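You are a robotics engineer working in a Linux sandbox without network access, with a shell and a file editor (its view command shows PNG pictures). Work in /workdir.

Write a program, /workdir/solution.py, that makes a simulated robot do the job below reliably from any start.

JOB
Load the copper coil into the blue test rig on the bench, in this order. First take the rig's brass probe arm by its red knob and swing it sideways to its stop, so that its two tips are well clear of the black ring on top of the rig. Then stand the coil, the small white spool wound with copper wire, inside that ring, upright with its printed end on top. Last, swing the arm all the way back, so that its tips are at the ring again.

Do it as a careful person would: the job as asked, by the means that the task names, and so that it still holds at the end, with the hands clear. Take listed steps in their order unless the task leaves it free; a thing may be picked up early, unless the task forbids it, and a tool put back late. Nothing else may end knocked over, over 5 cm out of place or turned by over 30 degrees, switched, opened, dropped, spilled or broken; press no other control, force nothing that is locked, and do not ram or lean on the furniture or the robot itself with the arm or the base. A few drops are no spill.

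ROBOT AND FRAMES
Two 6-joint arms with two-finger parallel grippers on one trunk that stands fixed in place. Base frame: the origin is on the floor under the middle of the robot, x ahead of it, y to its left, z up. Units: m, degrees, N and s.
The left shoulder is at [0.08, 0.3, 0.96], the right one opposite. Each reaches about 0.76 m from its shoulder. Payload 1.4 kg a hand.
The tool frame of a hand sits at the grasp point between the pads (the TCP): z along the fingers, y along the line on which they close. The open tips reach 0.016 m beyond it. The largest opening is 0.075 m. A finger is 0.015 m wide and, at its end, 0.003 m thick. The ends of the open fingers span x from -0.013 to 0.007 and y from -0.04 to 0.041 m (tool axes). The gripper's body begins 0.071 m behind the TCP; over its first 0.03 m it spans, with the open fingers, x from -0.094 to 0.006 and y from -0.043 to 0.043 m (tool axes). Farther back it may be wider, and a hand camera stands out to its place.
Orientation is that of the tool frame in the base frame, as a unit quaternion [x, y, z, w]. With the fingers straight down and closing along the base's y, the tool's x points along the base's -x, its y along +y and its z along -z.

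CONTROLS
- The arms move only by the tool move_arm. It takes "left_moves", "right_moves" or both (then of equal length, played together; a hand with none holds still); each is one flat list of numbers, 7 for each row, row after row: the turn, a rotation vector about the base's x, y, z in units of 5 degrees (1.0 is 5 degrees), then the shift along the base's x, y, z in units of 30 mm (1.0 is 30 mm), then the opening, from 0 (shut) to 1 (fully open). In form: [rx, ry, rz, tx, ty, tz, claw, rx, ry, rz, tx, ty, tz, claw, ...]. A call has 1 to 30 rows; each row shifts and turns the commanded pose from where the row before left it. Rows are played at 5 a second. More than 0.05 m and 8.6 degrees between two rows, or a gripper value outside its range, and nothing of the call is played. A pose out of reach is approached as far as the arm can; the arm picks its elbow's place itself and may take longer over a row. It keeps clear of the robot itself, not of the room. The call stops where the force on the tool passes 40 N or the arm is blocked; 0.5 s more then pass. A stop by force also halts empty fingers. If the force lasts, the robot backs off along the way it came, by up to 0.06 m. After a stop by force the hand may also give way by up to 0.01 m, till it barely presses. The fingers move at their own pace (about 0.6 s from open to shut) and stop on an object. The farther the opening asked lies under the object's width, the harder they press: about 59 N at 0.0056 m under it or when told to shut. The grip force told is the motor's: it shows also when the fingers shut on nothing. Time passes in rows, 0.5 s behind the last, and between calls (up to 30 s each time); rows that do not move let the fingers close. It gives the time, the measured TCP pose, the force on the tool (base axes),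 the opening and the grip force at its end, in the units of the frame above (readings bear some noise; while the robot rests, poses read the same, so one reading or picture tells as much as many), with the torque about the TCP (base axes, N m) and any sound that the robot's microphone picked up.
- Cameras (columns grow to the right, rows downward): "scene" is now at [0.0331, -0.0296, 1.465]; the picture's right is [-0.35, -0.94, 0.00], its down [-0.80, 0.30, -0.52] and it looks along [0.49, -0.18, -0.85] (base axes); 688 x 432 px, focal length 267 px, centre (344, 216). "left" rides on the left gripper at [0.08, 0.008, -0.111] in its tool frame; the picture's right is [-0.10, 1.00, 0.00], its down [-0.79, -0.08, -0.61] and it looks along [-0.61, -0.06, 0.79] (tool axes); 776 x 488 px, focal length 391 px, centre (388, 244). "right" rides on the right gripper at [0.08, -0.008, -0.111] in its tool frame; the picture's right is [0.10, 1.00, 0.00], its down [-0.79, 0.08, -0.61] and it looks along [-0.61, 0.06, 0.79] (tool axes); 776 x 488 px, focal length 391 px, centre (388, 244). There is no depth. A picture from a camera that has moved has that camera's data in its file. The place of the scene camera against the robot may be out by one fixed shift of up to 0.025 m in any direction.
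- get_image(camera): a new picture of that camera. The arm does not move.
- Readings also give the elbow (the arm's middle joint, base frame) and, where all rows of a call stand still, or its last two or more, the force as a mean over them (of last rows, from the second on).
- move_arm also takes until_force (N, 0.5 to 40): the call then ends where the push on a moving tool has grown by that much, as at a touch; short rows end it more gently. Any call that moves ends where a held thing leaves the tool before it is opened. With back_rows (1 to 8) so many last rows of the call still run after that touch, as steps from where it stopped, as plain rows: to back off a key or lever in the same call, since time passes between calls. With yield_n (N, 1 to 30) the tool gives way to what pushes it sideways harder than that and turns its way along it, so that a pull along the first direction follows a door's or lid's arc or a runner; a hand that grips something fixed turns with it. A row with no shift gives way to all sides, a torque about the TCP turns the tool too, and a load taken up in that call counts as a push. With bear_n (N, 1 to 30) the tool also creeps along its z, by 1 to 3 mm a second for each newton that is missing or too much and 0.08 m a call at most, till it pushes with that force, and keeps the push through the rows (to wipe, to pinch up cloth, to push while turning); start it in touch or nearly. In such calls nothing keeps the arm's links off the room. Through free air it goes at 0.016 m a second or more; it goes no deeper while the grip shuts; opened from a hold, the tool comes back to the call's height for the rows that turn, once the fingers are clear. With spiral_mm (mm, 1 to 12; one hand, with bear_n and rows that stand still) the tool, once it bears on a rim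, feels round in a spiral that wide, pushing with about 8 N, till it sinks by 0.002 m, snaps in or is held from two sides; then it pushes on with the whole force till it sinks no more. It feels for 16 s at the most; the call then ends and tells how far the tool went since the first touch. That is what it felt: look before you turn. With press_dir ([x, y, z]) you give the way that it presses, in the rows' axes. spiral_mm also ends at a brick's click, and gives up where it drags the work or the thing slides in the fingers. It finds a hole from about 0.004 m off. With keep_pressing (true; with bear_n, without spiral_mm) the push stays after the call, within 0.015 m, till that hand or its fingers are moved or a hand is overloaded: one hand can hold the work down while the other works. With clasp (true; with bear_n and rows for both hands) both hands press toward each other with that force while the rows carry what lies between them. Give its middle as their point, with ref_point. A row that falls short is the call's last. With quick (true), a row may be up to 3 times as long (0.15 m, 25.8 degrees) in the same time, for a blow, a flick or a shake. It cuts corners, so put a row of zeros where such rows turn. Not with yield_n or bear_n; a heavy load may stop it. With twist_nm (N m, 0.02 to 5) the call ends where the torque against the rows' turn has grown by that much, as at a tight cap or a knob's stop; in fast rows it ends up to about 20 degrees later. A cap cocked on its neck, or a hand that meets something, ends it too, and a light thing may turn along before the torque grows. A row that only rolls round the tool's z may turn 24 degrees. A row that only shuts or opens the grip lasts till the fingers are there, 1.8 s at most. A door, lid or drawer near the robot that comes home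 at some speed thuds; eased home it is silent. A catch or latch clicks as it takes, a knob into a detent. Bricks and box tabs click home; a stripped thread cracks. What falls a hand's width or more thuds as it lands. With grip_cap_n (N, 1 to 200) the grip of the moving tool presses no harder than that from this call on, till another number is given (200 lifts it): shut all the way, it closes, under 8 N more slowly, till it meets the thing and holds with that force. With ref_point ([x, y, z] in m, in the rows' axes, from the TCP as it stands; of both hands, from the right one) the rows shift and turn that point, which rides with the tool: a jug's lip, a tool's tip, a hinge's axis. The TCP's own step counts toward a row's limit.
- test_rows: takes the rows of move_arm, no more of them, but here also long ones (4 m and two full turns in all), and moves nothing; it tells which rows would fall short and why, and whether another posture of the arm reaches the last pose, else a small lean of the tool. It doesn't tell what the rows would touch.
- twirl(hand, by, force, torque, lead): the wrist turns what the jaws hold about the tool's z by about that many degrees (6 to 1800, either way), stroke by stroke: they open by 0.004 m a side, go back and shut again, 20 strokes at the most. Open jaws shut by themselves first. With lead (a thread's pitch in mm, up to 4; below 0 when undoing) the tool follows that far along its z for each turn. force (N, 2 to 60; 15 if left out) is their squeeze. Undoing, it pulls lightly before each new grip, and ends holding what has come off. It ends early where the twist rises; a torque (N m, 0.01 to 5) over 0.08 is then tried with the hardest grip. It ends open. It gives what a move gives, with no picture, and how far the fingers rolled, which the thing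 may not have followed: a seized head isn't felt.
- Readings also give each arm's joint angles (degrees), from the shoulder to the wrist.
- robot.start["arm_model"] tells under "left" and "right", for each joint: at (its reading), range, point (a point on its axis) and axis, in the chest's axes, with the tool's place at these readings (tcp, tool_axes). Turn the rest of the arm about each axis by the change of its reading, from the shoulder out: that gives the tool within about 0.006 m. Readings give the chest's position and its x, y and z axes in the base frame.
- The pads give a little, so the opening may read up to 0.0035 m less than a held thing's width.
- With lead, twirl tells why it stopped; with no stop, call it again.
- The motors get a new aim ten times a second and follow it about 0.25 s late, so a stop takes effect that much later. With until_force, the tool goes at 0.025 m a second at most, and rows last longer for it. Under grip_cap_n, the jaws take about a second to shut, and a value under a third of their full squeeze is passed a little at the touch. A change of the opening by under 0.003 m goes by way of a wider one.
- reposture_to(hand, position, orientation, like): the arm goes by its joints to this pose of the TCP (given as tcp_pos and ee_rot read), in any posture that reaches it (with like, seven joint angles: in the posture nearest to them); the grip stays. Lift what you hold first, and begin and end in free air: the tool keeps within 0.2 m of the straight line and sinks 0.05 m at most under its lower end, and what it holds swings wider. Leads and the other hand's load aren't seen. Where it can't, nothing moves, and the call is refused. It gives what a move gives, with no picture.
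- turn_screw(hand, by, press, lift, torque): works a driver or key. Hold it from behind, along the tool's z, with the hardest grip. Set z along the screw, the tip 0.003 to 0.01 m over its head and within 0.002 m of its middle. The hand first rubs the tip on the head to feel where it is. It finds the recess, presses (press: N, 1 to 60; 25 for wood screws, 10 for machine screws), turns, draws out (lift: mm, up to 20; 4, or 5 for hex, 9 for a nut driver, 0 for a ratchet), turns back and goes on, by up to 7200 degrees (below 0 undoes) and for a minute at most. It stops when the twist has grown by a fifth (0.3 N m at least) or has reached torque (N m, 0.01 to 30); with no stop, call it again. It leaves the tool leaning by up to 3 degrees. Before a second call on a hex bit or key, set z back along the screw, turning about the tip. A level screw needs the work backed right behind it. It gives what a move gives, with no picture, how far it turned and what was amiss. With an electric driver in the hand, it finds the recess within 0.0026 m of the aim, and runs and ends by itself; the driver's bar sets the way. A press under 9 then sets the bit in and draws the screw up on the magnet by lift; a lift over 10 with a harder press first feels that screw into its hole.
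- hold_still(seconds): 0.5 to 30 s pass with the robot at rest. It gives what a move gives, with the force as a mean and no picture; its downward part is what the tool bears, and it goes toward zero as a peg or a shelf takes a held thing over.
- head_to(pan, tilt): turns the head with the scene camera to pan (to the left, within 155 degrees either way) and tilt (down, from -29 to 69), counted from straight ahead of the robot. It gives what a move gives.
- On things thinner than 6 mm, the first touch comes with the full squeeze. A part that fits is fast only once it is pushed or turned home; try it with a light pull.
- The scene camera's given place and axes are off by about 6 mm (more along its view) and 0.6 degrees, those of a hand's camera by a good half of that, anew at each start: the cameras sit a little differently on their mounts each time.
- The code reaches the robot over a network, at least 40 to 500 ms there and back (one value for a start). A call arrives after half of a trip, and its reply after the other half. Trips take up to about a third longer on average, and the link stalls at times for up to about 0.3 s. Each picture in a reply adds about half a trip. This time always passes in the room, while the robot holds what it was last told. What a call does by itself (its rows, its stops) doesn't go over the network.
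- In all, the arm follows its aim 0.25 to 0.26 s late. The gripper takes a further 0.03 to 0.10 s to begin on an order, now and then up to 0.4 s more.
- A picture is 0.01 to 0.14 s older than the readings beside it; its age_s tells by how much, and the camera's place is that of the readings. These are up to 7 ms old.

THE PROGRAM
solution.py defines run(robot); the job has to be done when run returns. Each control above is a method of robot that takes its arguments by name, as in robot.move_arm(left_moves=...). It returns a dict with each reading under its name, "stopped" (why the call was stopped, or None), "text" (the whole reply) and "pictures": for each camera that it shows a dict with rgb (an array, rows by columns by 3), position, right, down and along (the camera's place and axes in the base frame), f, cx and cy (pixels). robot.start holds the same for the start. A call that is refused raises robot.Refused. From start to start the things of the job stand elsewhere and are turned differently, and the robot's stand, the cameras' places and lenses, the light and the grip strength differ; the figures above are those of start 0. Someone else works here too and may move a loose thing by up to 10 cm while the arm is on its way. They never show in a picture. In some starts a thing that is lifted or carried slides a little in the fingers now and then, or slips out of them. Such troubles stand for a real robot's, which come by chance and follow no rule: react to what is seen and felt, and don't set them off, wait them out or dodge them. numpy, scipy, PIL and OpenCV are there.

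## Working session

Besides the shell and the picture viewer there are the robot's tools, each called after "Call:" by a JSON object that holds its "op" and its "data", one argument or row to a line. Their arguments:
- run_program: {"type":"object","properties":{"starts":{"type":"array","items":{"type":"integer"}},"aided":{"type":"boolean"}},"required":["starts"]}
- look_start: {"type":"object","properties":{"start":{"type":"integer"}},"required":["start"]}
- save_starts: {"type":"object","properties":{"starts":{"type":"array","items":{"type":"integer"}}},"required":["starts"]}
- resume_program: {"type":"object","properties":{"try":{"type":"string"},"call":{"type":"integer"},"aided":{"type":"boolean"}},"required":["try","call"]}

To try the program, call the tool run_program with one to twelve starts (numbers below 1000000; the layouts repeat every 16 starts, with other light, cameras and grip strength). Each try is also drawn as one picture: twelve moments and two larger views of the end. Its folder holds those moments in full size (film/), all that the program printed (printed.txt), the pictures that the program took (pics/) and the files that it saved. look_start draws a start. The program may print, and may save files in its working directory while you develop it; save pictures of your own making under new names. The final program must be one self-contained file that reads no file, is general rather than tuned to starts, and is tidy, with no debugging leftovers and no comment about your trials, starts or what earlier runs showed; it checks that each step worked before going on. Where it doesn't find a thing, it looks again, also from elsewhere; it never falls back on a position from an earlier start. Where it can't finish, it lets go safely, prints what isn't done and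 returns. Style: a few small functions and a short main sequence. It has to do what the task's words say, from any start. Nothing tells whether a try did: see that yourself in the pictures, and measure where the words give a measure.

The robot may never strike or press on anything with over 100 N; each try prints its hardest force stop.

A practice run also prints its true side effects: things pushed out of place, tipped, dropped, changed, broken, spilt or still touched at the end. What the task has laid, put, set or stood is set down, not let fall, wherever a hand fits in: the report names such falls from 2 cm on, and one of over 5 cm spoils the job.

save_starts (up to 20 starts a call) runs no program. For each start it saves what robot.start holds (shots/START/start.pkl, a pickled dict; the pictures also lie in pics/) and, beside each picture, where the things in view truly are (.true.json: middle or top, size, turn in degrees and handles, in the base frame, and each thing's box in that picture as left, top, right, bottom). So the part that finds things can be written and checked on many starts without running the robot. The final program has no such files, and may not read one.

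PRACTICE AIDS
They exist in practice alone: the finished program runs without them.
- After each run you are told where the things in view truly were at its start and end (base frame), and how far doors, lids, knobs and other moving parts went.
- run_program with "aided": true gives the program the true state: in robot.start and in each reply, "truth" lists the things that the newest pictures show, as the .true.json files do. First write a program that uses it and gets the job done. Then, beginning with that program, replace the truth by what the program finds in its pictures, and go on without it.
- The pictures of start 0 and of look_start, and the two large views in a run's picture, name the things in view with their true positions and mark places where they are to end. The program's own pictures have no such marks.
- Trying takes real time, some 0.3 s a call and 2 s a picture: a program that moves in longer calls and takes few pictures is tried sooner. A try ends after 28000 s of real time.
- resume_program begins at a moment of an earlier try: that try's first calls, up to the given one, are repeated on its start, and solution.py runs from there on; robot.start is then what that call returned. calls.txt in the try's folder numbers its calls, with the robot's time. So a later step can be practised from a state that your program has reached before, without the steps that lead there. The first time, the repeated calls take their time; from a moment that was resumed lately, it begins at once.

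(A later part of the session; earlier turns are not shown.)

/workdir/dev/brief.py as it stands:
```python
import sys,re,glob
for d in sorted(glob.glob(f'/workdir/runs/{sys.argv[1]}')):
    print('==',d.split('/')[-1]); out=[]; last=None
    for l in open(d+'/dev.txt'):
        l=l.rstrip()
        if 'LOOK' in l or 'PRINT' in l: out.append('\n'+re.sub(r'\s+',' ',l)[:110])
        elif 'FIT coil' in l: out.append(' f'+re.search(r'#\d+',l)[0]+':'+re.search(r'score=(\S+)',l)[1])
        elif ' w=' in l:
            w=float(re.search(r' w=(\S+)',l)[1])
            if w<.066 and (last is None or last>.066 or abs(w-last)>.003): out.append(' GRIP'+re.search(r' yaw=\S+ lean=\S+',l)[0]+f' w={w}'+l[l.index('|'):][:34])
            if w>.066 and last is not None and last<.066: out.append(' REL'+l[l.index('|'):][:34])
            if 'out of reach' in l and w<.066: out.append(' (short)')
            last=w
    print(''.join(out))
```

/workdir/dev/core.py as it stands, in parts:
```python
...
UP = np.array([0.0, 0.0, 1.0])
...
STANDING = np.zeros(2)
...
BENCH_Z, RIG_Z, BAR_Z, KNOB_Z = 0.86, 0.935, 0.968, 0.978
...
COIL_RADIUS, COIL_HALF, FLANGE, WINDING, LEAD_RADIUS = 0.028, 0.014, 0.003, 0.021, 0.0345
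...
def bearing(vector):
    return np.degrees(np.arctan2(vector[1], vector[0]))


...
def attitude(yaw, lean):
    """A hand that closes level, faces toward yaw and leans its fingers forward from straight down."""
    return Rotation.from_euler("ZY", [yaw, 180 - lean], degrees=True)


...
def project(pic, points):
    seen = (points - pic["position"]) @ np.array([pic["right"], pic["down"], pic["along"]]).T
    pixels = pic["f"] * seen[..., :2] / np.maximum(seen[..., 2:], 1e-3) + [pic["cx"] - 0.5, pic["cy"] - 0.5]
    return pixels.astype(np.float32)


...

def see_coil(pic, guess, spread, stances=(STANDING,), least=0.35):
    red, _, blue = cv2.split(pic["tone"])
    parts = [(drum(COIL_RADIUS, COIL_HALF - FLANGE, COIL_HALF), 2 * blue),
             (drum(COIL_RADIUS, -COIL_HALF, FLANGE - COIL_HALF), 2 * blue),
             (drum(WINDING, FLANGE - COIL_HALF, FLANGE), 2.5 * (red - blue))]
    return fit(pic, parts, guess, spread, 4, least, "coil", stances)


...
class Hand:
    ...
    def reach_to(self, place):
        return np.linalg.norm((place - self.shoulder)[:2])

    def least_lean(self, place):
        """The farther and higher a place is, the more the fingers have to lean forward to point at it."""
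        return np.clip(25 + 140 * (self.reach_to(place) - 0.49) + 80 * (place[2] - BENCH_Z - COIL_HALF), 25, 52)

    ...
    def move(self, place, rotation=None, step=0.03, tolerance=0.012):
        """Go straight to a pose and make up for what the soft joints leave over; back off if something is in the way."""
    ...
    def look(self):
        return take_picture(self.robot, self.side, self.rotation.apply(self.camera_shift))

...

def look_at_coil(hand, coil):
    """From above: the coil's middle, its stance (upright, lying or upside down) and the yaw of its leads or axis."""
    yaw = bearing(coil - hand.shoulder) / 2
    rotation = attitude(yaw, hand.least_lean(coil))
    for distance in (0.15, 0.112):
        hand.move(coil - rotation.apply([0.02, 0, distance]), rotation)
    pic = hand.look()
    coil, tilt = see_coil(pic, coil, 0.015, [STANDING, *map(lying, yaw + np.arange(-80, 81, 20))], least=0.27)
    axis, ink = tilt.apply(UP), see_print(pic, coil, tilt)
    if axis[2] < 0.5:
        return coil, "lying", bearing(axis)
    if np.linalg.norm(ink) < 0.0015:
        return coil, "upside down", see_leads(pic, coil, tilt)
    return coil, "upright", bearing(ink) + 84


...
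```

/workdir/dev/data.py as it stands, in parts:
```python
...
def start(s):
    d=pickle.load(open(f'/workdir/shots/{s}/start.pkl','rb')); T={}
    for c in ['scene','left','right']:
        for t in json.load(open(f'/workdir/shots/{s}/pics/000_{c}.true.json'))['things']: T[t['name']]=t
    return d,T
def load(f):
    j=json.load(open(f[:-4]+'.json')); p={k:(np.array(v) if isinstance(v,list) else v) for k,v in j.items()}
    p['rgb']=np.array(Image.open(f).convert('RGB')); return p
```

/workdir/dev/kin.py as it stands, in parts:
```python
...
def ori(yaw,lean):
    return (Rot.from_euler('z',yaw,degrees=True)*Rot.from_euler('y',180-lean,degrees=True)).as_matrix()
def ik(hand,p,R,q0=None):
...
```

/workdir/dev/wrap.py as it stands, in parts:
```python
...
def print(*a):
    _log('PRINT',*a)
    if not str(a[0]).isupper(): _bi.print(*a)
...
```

```bash
cd /workdir; python dev/brief.py '018_*' | cut -c1-420; cat dev/ov.py
```

```text
== 018_start1
 GRIP yaw=59 lean=45 w=0.02| [448, 16, 874] t0 y-66.0 a60 REL| [448, 16, 874] t0 y-66.0 a-0 f#6:0.52
 LOOK upright -73 | [448, 16, 874] t0 y-66.0 a-0 f#7:0.58 f#8:0.58 f#9:0.77 GRIP yaw=-12 lean=45 w=0.0547| [448, 16, 874] t0 y-66.0 a-0 REL| [400, 41, 888] t90 y-36.0 a-0 f#11:0.53
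 LOOK lying -126 | [400, 41, 888] t90 y-36.0 a-0 f#12:0.42 f#13:0.38 f#14:0.37 GRIP yaw=53 lean=25 w=0.0541| [399, 41, 887] t90 y-36.0 a-0 REL| [419, -88, 888] t90 y-109.0 a-0 f#16:0.46
 LOOK lying 161 | [419, -88, 888] t90 y-108.0 a-0 f#17:0.44
 LOOK lying 162 | [419, -88, 888] t90 y-108.0 a-0 f#18:0.46 f#19:0.42 f#20:0.36 GRIP yaw=-18 lean=32 w=0.0541| [420, -86, 887] t90 y-108.0 a-0 REL| [398, 41, 874] t180 y-83.0 a-0
PRINT Trying again: the coil was lying. f#22:0.47
 LOOK upside down 96 | [398, 41, 874] t180 y-83.0 a-0 f#23:0.47
 LOOK upside down 98 | [398, 41, 874] t180 y-83.0 a-0 f#24:0.50 f#25:0.52 f#26:0.84 GRIP yaw=-32 lean=45 w=0.0546| [398, 41, 874] t180 y-83.0 a-0 REL| [394, 45, 888] t90 y-35.0 a-0
PRINT Trying again: the coil was upside down. f#28:0.42
 LOOK lying -124 | [397, 43, 888] t90 y-35.0 a-0 f#29:0.54
 LOOK lying -126 | [397, 43, 888] t90 y-35.0 a-0 f#30:0.38 f#31:0.37 f#32:0.33 GRIP yaw=54 lean=25 w=0.0549| [397, 44, 888] t90 y-35.0 a-0 REL| [396, 36, 874] t0 y-71.0 a-0
PRINT Trying again: the coil was lying. f#34:0.51
 LOOK upright -75 | [396, 36, 874] t0 y-71.0 a-0 f#35:0.54 f#36:0.53 f#37:0.79 GRIP yaw=-25 lean=46 w=0.0541| [396, 36, 874] t0 y-71.0 a-0 f#38:0.92 f#40:0.93 f#42:0.93 REL| [600, -50, 949] t0 y-30.0 a-0 GRIP yaw=0 lean=45 w=0.0203| [600, -50, 949] t0 y-30.0 a2 REL| [600, -50, 949] t0 y-30.0 a60
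== 018_start11
 GRIP yaw=60 lean=45 w=0.0202| [341, -109, 874] t0 y8.0 a60 REL| [341, -109, 874] t0 y8.0 a-0 f#7:0.44
 LOOK upright 4 | [341, -109, 874] t0 y8.0 a-0 f#8:0.49 f#9:0.52 f#10:0.77 GRIP yaw=-42 lean=45 w=0.0554| [339, -112, 874] t0 y7.0 a-0 REL| [351, 92, 888] t90 y147.0 a-0 f#12:0.50
 LOOK lying -119 | [351, 92, 888] t90 y147.0 a-0 f#13:0.38 f#14:0.35 f#15:0.28 GRIP yaw=61 lean=25 w=0.054| [351, 92, 887] t90 y146.0 a-0 REL| [391, 51, 888] t90 y72.0 a-0 f#17:0.46
 LOOK lying 163 | [394, 61, 888] t90 y71.0 a-0 f#18:0.46
 LOOK lying 163 | [394, 61, 888] t90 y71.0 a-0 f#19:0.51 f#20:0.46 f#21:0.42 GRIP yaw=-17 lean=24 w=0.0545| [394, 59, 887] t90 y72.0 a-0 REL| [355, 95, 874] t180 y-175.0 a-0
PRINT Trying again: the coil was lying. f#23:0.36
 LOOK upside down 5 | [355, 95, 874] t180 y-175.0 a-0 f#24:0.36
 LOOK upside down 5 | [355, 95, 874] t180 y-175.0 a-0 f#25:0.49 f#26:0.50 f#27:0.83 GRIP yaw=-40 lean=45 w=0.0552| [350, 96, 874] t180 y-177.0 a-0 REL| [355, 93, 887] t90 y-44.0 a-0
PRINT Trying again: the coil was upside down. f#29:0.56
 LOOK lying -132 | [355, 93, 887] t90 y-44.0 a-0 f#30:0.56
 LOOK lying -132 | [355, 93, 887] t90 y-44.0 a-0 f#31:0.35 f#32:0.29 f#33:0.23 GRIP yaw=48 lean=25 w=0.054| [356, 93, 887] t90 y-44.0 a-0 REL| [353, 96, 874] t0 y19.0 a-0
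PRINT Trying again: the coil was lying. f#35:0.38
 LOOK upright 14 | [351, 97, 874] t0 y18.0 a-0 f#36:0.51 f#37:0.49 f#38:0.82 GRIP yaw=-20 lean=45 w=0.0557| [351, 94, 874] t0 y20.0 a-0 f#39:0.89 f#41:0.87 f#43:0.87 REL| [550, -2, 949] t0 y10.0 a-0 GRIP yaw=-0 lean=46 w=0.0214| [550, -2, 949] t0 y10.0 a1 REL| [550, -2, 949] t0 y10.0 a60
== 018_start2
 GRIP yaw=60 lean=45 w=0.0205| [444, 3, 874] t0 y-117.0 a59 REL| [444, 3, 874] t0 y-117.0 a-0 f#6:0.53
 LOOK upright 236 | [444, 3, 874] t0 y-117.0 a-0 f#7:0.55 f#8:0.59 f#9:0.75 GRIP yaw=-0 lean=45 w=0.0564| [445, 6, 874] t0 y-119.0 a-0 REL| [390, 95, 887] t90 y-37.0 a-0 f#11:0.58
 LOOK lying -128 | [392, 93, 888] t90 y-37.0 a-0 f#12:0.41 f#13:0.41 f#14:0.36 GRIP yaw=52 lean=25 w=0.0547| [390, 95, 887] t90 y-37.0 a-0 REL| [381, -60, 887] t90 y-86.0 a-0 f#16:0.37
 LOOK lying -177 | [381, -60, 887] t90 y-86.0 a-0 f#17:0.37
 LOOK lying -177 | [381, -60, 887] t90 y-86.0 a-0 f#18:0.43 f#19:0.40 f#20:0.39 GRIP yaw=3 lean=25 w=0.0541| [380, -58, 887] t90 y-85.0 a-0 REL| [400, 107, 874] t180 y64.0 a-0
PRINT Trying again: the coil was lying. f#22:0.42
 LOOK upside down 62 | [400, 107, 874] t180 y64.0 a-0 f#23:0.43
 LOOK upside down 62 | [400, 107, 874] t180 y64.0 a-0 f#24:0.46 f#25:0.49 f#26:0.79 GRIP yaw=15 lean=46 w=0.0543| [399, 110, 876] t177 y62.0 a-0 REL| [393, 95, 888] t90 y144.0 a-0
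PRINT Trying again: the coil was upside down. f#28:0.61
 LOOK lying -127 | [420, 75, 888] t90 y144.0 a-0 f#29:0.61
 LOOK lying -128 | [420, 75, 888] t90 y144.0 a-0 f#30:0.46 f#31:0.44 f#32:0.38 GRIP yaw=52 lean=25 w=0.0547| [417, 78, 888] t89 y142.0 a-0 REL| [407, 108, 874] t0 y98.0 a-0
PRINT Trying again: the coil was lying. f#34:0.46
 LOOK upright 95 | [407, 108, 874] t0 y98.0 a-0 f#35:0.18
PRINT Trying again: the hand camera does not see the coil. f#37:0.43
 LOOK upright 96 | [381, 19, 874] t0 y99.0 a-0 f#38:0.40 f#39:0.51 f#40:0.84 GRIP yaw=-60 lean=49 w=0.0545| [380, 19, 874] t0 y99.0 a-0 f#41:0.92 f#43:0.93 f#45:0.93 REL| [604, 3, 949] t0 y130.0 a-0 GRIP yaw=0 lean=45 w=0.0207| [604, 3, 949] t0 y130.0 a-0 REL| [604, 3, 949] t0 y130.0 a60
== 018_start5
 GRIP yaw=60 lean=45 w=0.0218| [372, -39, 874] t0 y32.0 a60 REL| [372, -39, 874] t0 y32.0 a-0 f#7:0.51
 LOOK upright 19 | [372, -39, 874] t0 y32.0 a-0 f#8:0.55 f#9:0.55 f#10:0.81 GRIP yaw=-26 lean=45 w=0.0556| [373, -38, 874] t0 y31.0 a-0 REL| [351, 58, 887] t90 y145.0 a-0 f#12:0.52
 LOOK lying -131 | [351, 58, 887] t90 y145.0 a-0 f#13:0.42 f#14:0.40 f#15:0.36 GRIP yaw=49 lean=25 w=0.054| [351, 59, 887] t90 y145.0 a-0 REL| [340, 58, 888] t90 y3.0 a-0 f#17:0.44
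 LOOK lying -90 | [340, 58, 888] t90 y3.0 a-0 f#18:0.44
 LOOK lying 82 | [340, 58, 888] t90 y3.0 a-0 f#19:0.30 f#20:0.29 f#21:0.26 GRIP yaw=-98 lean=25 w=0.055| [342, 58, 887] t90 y2.0 a-0 REL| [356, 59, 874] t180 y-143.0 a-0
PRINT Trying again: the coil was lying. f#23:0.22
PRINT Trying again: the hand camera does not see the coil. f#25:0.21
PRINT Trying again: the hand camera does not see the coil. f#27:0.21
PRINT Trying again: the hand camera does not see the coil. f#29:0.22
PRINT Trying again: the hand camera does not see the coil. f#31:0.21
PRINT Trying again: the hand camera does not see the coil. f#33:0.26
PRINT Trying again: the hand camera does not see the coil. f#35:0.22
PRINT Trying again: the hand camera does not see the coil. f#37:0.21
PRINT Trying again: the hand camera does not see the coil. f#39:0.23
PRINT Trying again: the hand camera does not see the coil. f#41:0.22
PRINT Trying again: the hand camera does not see the coil. f#43:0.22
PRINT Gave up: the hand camera does not see the coil. Not done: stand the coil in the ring, swing the probe ar
import sys; sys.path.insert(0,'/workdir/dev')
import pickle, cv2, numpy as np
from core import project, outline, Rotation
from PIL import Image, ImageDraw
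def overlay(f,half=(200,150),scale=1.0):
    im=cv2.imdecode(f['jpg'],1).copy(); pic=f['pic']; R=Rotation.from_rotvec(f['rv'])
    for s in f['solids']:
        p,n=outline(pic,R.apply(s)+f['c'],120)
        for u,v in project(pic,p):
            if 0<=u<im.shape[1]-1 and 0<=v<im.shape[0]-1: im[int(round(v)),int(round(u))]=(0,255,0)
    u,v=project(pic,f['c']).round().astype(int); u=np.clip(u,half[0],im.shape[1]-half[0]); v=np.clip(v,half[1],im.shape[0]-half[1])
    im=im[v-half[1]:v+half[1],u-half[0]:u+half[0]][::-1,::-1]
    return Image.fromarray(im.copy()).resize((int(2*half[0]*scale),int(2*half[1]*scale)),Image.LANCZOS)
def sheet(items,out,cols=4,half=(200,150),scale=1.0):
    w,h=int(2*half[0]*scale),int(2*half[1]*scale); W=Image.new('RGB',(w*cols,h*((len(items)+cols-1)//cols)))
    for i,(lab,f) in enumerate(items):
        im=overlay(f,half,scale); ImageDraw.Draw(im).text((3,3),f"{lab} {f['name']} {f['score']:.2f}",fill=(255,255,0)); W.paste(im,((i%cols)*w,(i//cols)*h))
    W.save(out)
if __name__=='__main__':
    items=[]
    for a in sys.argv[2:]:
        r,ids=a.split(':'); import glob
        F=pickle.load(open(glob.glob('/workdir/runs/%03d_start%s/fits.pkl'%(int(r.split('.')[0]),r.split('.')[1] if '.' in r else '*'))[0],'rb'))
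        ids=range(len(F)) if ids=='all' else [i for i,f in enumerate(F) if f['name']==ids] if ids.isalpha() else map(int,ids.split(','))
        items+=[(f'{r}#{i}',F[i]) for i in ids]
    sheet(items,sys.argv[1])
```

```bash
cd /workdir; grep -n -A8 'Trying again: the coil was lying' runs/018_start5/dev.txt | cut -c1-200 | head -30; grep -A1 'FIT coil #2[35]' runs/018_start5/dev.txt | cut -c1-200;  python dev/ov.py /tmp/o.png 18.5:17,23,25,33 18.11:23,35,33 18.2:35
```

```text
121:PRINT Trying again: the coil was lying.
122-   PEAK ring at=[554, -36, 940] score=0.76 second=0.17 | [356, 59, 874] t180 y-143.0 a-0
123-   PEAK coil at=[354, 74, 888] score=0.98 second=0.18 | [356, 59, 874] t180 y-143.0 a-0
124-109 t=224.4 r n=15 p=[316, 48, 1024] yaw=26 lean=26 F=[-5, -10, -6] w=0.0748 | [356, 59, 874] t180 y-143.0 a-0
125-110 t=225.5 r n=2 p=[326, 66, 988] yaw=26 lean=25 F=[2, 4, 3] w=0.0748 | [356, 59, 874] t180 y-143.0 a-0
126-   FIT coil #23 at=[362, 29, 865] d=[8, -45, -9] tilt=[-4, 5] score=0.22 | [356, 59, 874] t180 y-143.0 a-0
127-112 t=238.5 r n=2 p=[326, 66, 985] yaw=26 lean=25 F=[0, 0, 0] w=0.0683 | [356, 59, 874] t180 y-143.0 a-0
128-113 t=239.6 r n=2 p=[320, 59, 1028] yaw=26 lean=25 F=[-2, -6, -3] w=0.0683 | [356, 59, 874] t180 y-143.0 a-0
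129-114 t=243.3 r n=15 p=[328, -357, 1118] yaw=-0 lean=49 F=[2, 0, 3] w=0.075 | [356, 59, 874] t180 y-143.0 a-0
   FIT coil #23 at=[362, 29, 865] d=[8, -45, -9] tilt=[-4, 5] score=0.22 | [356, 59, 874] t180 y-143.0 a-0
112 t=238.5 r n=2 p=[326, 66, 985] yaw=26 lean=25 F=[0, 0, 0] w=0.0683 | [356, 59, 874] t180 y-143.0 a-0
--
   FIT coil #25 at=[362, 29, 864] d=[6, -45, -10] tilt=[-3, 5] score=0.21 | [356, 59, 874] t180 y-143.0 a-0
120 t=260.3 r n=2 p=[328, 65, 984] yaw=26 lean=25 F=[-1, 2, 0] w=0.0678 | [356, 59, 874] t180 y-143.0 a-0
```

View /tmp/o.png

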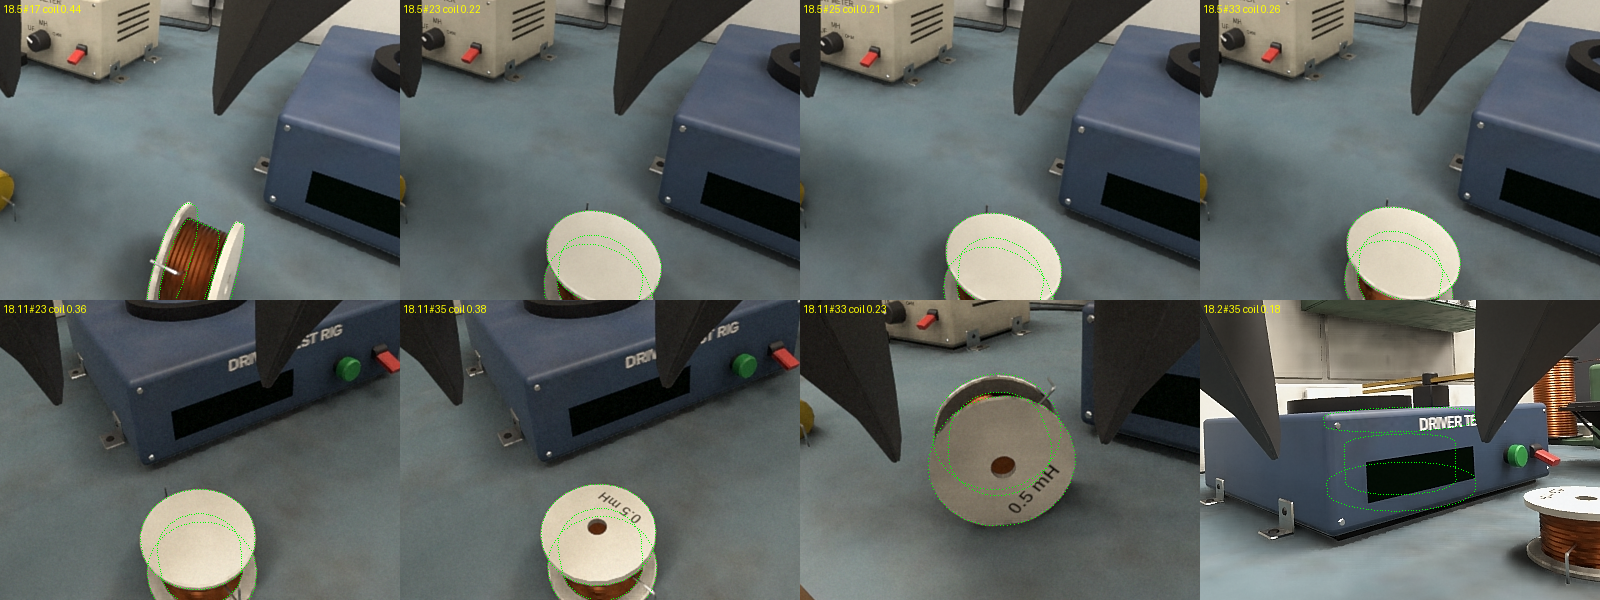

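```bash
cd /workdir; cat > dev/t30.py <<'E'
import sys; sys.path.insert(0,'/workdir/dev')
import pickle,glob,numpy as np
from core import project
rows=[]
for d in sorted(glob.glob('/workdir/runs/01[0-9]_*/fits.pkl')):
    F=[f for f in pickle.load(open(d,'rb')) if f['name']=='coil']
    for f in F:
        if f['score']<.3 : continue
        u,v=project(f['pic'],f['c']); dd=np.linalg.norm(f['c']-f['guess'])
        rows.append((round(f['spread'],4),u,v,dd,f['score'],d.split('/')[-2]))
for sp in sorted({r[0] for r in rows}):
    R=[r for r in rows if r[0]==sp]; a=np.array([r[1:5] for r in R])
    print(sp,len(R),'u',np.percentile(a[:,0],[0,5,50,95,100]).round(),'v',np.percentile(a[:,1],[0,5,50,95,100]).round(),'d',(1000*np.percentile(a[:,2],[50,80,90,95,100])).round(),'score',np.percentile(a[:,3],[0,5,50]).round(2))
    print('   ',[(r[5],round(r[3]*1000)) for r in sorted(R,key=lambda r:-r[3])[:6]])
E
python dev/t30.py
```

```text
0.004 15 u [375. 379. 392. 395. 396.] v [173. 174. 188. 203. 206.] d [1. 2. 2. 2. 2.] score [0.31 0.31 0.36]
    [('017_start13', 2), ('018_start2', 2), ('014_start1', 2), ('018_start2', 2), ('018_start11', 1), ('015_start8', 1)]
0.006 85 u [361. 368. 385. 399. 405.] v [ 83. 103. 124. 176. 187.] d [1. 2. 3. 3. 4.] score [0.31 0.32 0.5 ]
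    [('018_start2', 4), ('011_start101', 3), ('017_start13', 3), ('018_start2', 3), ('010_start13', 3), ('015_start2', 3)]
0.0125 91 u [301. 358. 381. 405. 435.] v [ 52.  64.  94. 154. 171.] d [ 5.  8. 12. 17. 81.] score [0.33 0.36 0.48]
    [('010_start15', 81), ('014_start7', 73), ('011_start103', 50), ('015_start8', 23), ('011_start101', 18), ('018_start2', 17)]
0.015 121 u [303. 340. 382. 426. 436.] v [ 28.  57.  85. 107. 113.] d [13. 23. 25. 34. 48.] score [0.34 0.36 0.48]
    [('018_start5', 48), ('010_start5', 42), ('018_start11', 37), ('018_start11', 36), ('018_start11', 36), ('018_start11', 34)]
```

```bash
cd /workdir; cat > dev/t31.py <<'E'
import sys; sys.path.insert(0,'/workdir/dev')
import pickle,glob,numpy as np
from core import project
rows=[]
for d in sorted(glob.glob('/workdir/runs/01[0-9]_*/fits.pkl')):
    F=pickle.load(open(d,'rb'))
    for i,f in enumerate(F):
        if f['name']!='coil' or f['spread']==.015: continue
        t=f['truth']['inductor coil']
        if 60<t.get('tilt',0)<120: continue
        u,v=project(f['pic'],f['c']); dd=np.linalg.norm(f['c']-f['guess']); e=np.linalg.norm(f['c']-t['centre'])
        rows.append((f['score'],f['spread'],round(u),round(v),round(dd*1000),round(e*1000),d.split('/')[-2],i))
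for r in sorted(rows)[:26]: print('%.2f'%r[0],*r[1:])
E
python dev/t31.py
```

```text
0.07 0.0125 372 118 12 73 014_start10 14
0.07 0.0125 320 158 37 64 015_start8 7
0.10 0.0125 392 197 37 104 016_start4 7
0.15 0.0125 433 102 27 81 015_start12 13
0.15 0.0125 445 117 28 112 015_start1 12
0.18 0.0125 371 198 40 109 018_start2 35
0.24 0.0125 379 153 36 92 011_start101 7
0.26 0.0125 389 152 27 68 015_start2 7
0.36 0.0125 330 130 81 8 010_start15 7
0.36 0.0125 301 171 73 13 014_start7 4
0.38 0.0125 371 64 5 9 011_start108 7
0.40 0.0125 359 52 1 7 010_start13 6
0.40 0.0125 354 72 17 19 018_start2 38
0.41 0.0125 368 56 1 7 011_start13 6
0.42 0.0125 367 85 5 11 011_start106 7
0.42 0.0125 388 79 4 9 016_start7 7
0.42 0.0125 361 60 4 5 017_start13 7
0.43 0.0125 367 62 1 7 016_start13 7
0.43 0.0125 435 139 50 8 011_start103 6
0.44 0.006 380 131 1 7 014_start10 18
0.44 0.0125 369 113 5 11 010_start10 7
0.45 0.0125 381 104 5 7 014_start10 17
0.45 0.0125 381 113 4 11 014_start10 4
0.46 0.0125 367 63 5 9 010_start15 9
0.46 0.006 386 123 1 10 016_start7 8
0.46 0.0125 359 81 7 18 018_start2 24
```

```bash
cd /workdir; python - <<'E'
s=open('dev/core.py').read()
old=s[s.index("def look_at_coil"):s.index("    axis, ink = tilt.apply(UP)")]
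new='''def look_at_coil(hand, rough):
    """From above: the coil's middle, its stance (upright, lying or upside down) and the yaw of its leads or axis."""
    coil, yaw = rough, bearing(rough - hand.shoulder) / 2
    rotation = attitude(yaw, hand.least_lean(rough))
    for distance in (0.15, 0.112):
        hand.move(np.r_[coil[:2], rough[2]] - rotation.apply([-0.005, 0, distance]), rotation)
        pic = hand.look()
        coil, tilt = see_coil(pic, coil, 0.015, [STANDING, *map(lying, yaw + np.arange(-80, 81, 20))], least=0.27)
'''
s=s.replace(old,new)
s=s.replace("np.clip(25 + 140 * (self.reach_to(place) - 0.49) + 80 * (place[2] - BENCH_Z - COIL_HALF), 25, 52)","np.clip(28 + 140 * (self.reach_to(place) - 0.49) + 80 * (place[2] - BENCH_Z - COIL_HALF), 25, 55)")
s=s.replace("stances=(STANDING,), least=0.35","stances=(STANDING,), least=0.31")
open('dev/core.py','w').write(s)
E
cat > dev/t32.py <<'E'
import sys; sys.path.insert(0,'/workdir/dev')
from kin import *
from multiprocessing import Pool
def f(a):
    x,y,z=a; b=np.degrees(np.arctan2(y-.3,x-.06)); D=np.hypot(x-.06,y-.3); s=f'{x:.2f} {y:5.2f} {z:.3f} D={D:.2f} b={b:.0f}: rule {np.clip(28+140*(D-.49)+80*(z-.874),25,55):.0f}'
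    yaw=b/2
    for h in (.112,.15):
        L=next((l for l in range(15,62,2) if ik('left',np.array([x,y,z])-ori(yaw,l)@[-.005,0,h],ori(yaw,l))[1]<1e-3),None); s+=f'  h{h}:{L}'
    return s
J=[(x,y,.874) for x,y in ((.45,0),(.33,-.1),(.45,-.1),(.39,-.15),(.45,-.2))]+[(x,y,.949) for x,y in ((.45,.15),(.5,.04),(.55,0),(.6,.1),(.6,0),(.66,0),(.6,-.05))]
with Pool(2) as P:
    for s in P.map(f,J): print(s)
E
timeout 550 python dev/t32.py; python -c "
import pickle;s=pickle.load(open('/workdir/shots/0/start.pkl','rb'));print(s['arm_model']['left']['point'][0])"
```

```text
0.45  0.00 0.874 D=0.49 b=-38: rule 28  h0.112:15  h0.15:17
0.33 -0.10 0.874 D=0.48 b=-56: rule 27  h0.112:15  h0.15:15
0.45 -0.10 0.874 D=0.56 b=-46: rule 38  h0.112:23  h0.15:25
0.39 -0.15 0.874 D=0.56 b=-54: rule 38  h0.112:23  h0.15:25
0.45 -0.20 0.874 D=0.63 b=-52: rule 48  h0.112:35  h0.15:35
0.45  0.15 0.949 D=0.42 b=-21: rule 25  h0.112:15  h0.15:19
0.50  0.04 0.949 D=0.51 b=-31: rule 37  h0.112:23  h0.15:27
0.55  0.00 0.949 D=0.57 b=-31: rule 46  h0.112:33  h0.15:33
0.60  0.10 0.949 D=0.58 b=-20: rule 46  h0.112:31  h0.15:33
0.60  0.00 0.949 D=0.62 b=-29: rule 52  h0.112:37  h0.15:37
0.66  0.00 0.949 D=0.67 b=-27: rule 55  h0.112:45  h0.15:45
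0.60 -0.05 0.949 D=0.64 b=-33: rule 55  h0.112:41  h0.15:41
[0.06, 0.3, -0.0409]
```

```bash
cd /workdir; python - <<'E'
s=open('dev/core.py').read()
s=s.replace("np.clip(28 + 140 * (self.reach_to(place) - 0.49) + 80 * (place[2] - BENCH_Z - COIL_HALF), 25, 55)","np.clip(25 + 140 * (self.reach_to(place) - 0.49) + 80 * (place[2] - BENCH_Z - COIL_HALF), 25, 52)")
open('dev/core.py','w').write(s)
E
cat dev/core.py dev/wrap.py > solution.py; python -m pyflakes dev/core.py 2>&1 | head; awk 'length>120{print FILENAME": "FNR": "length}' dev/core.py
```

```text
python3.13: No module named pyflakes
dev/core.py: 341: 121
dev/core.py: 439: 121
dev/core.py: 448: 122
```

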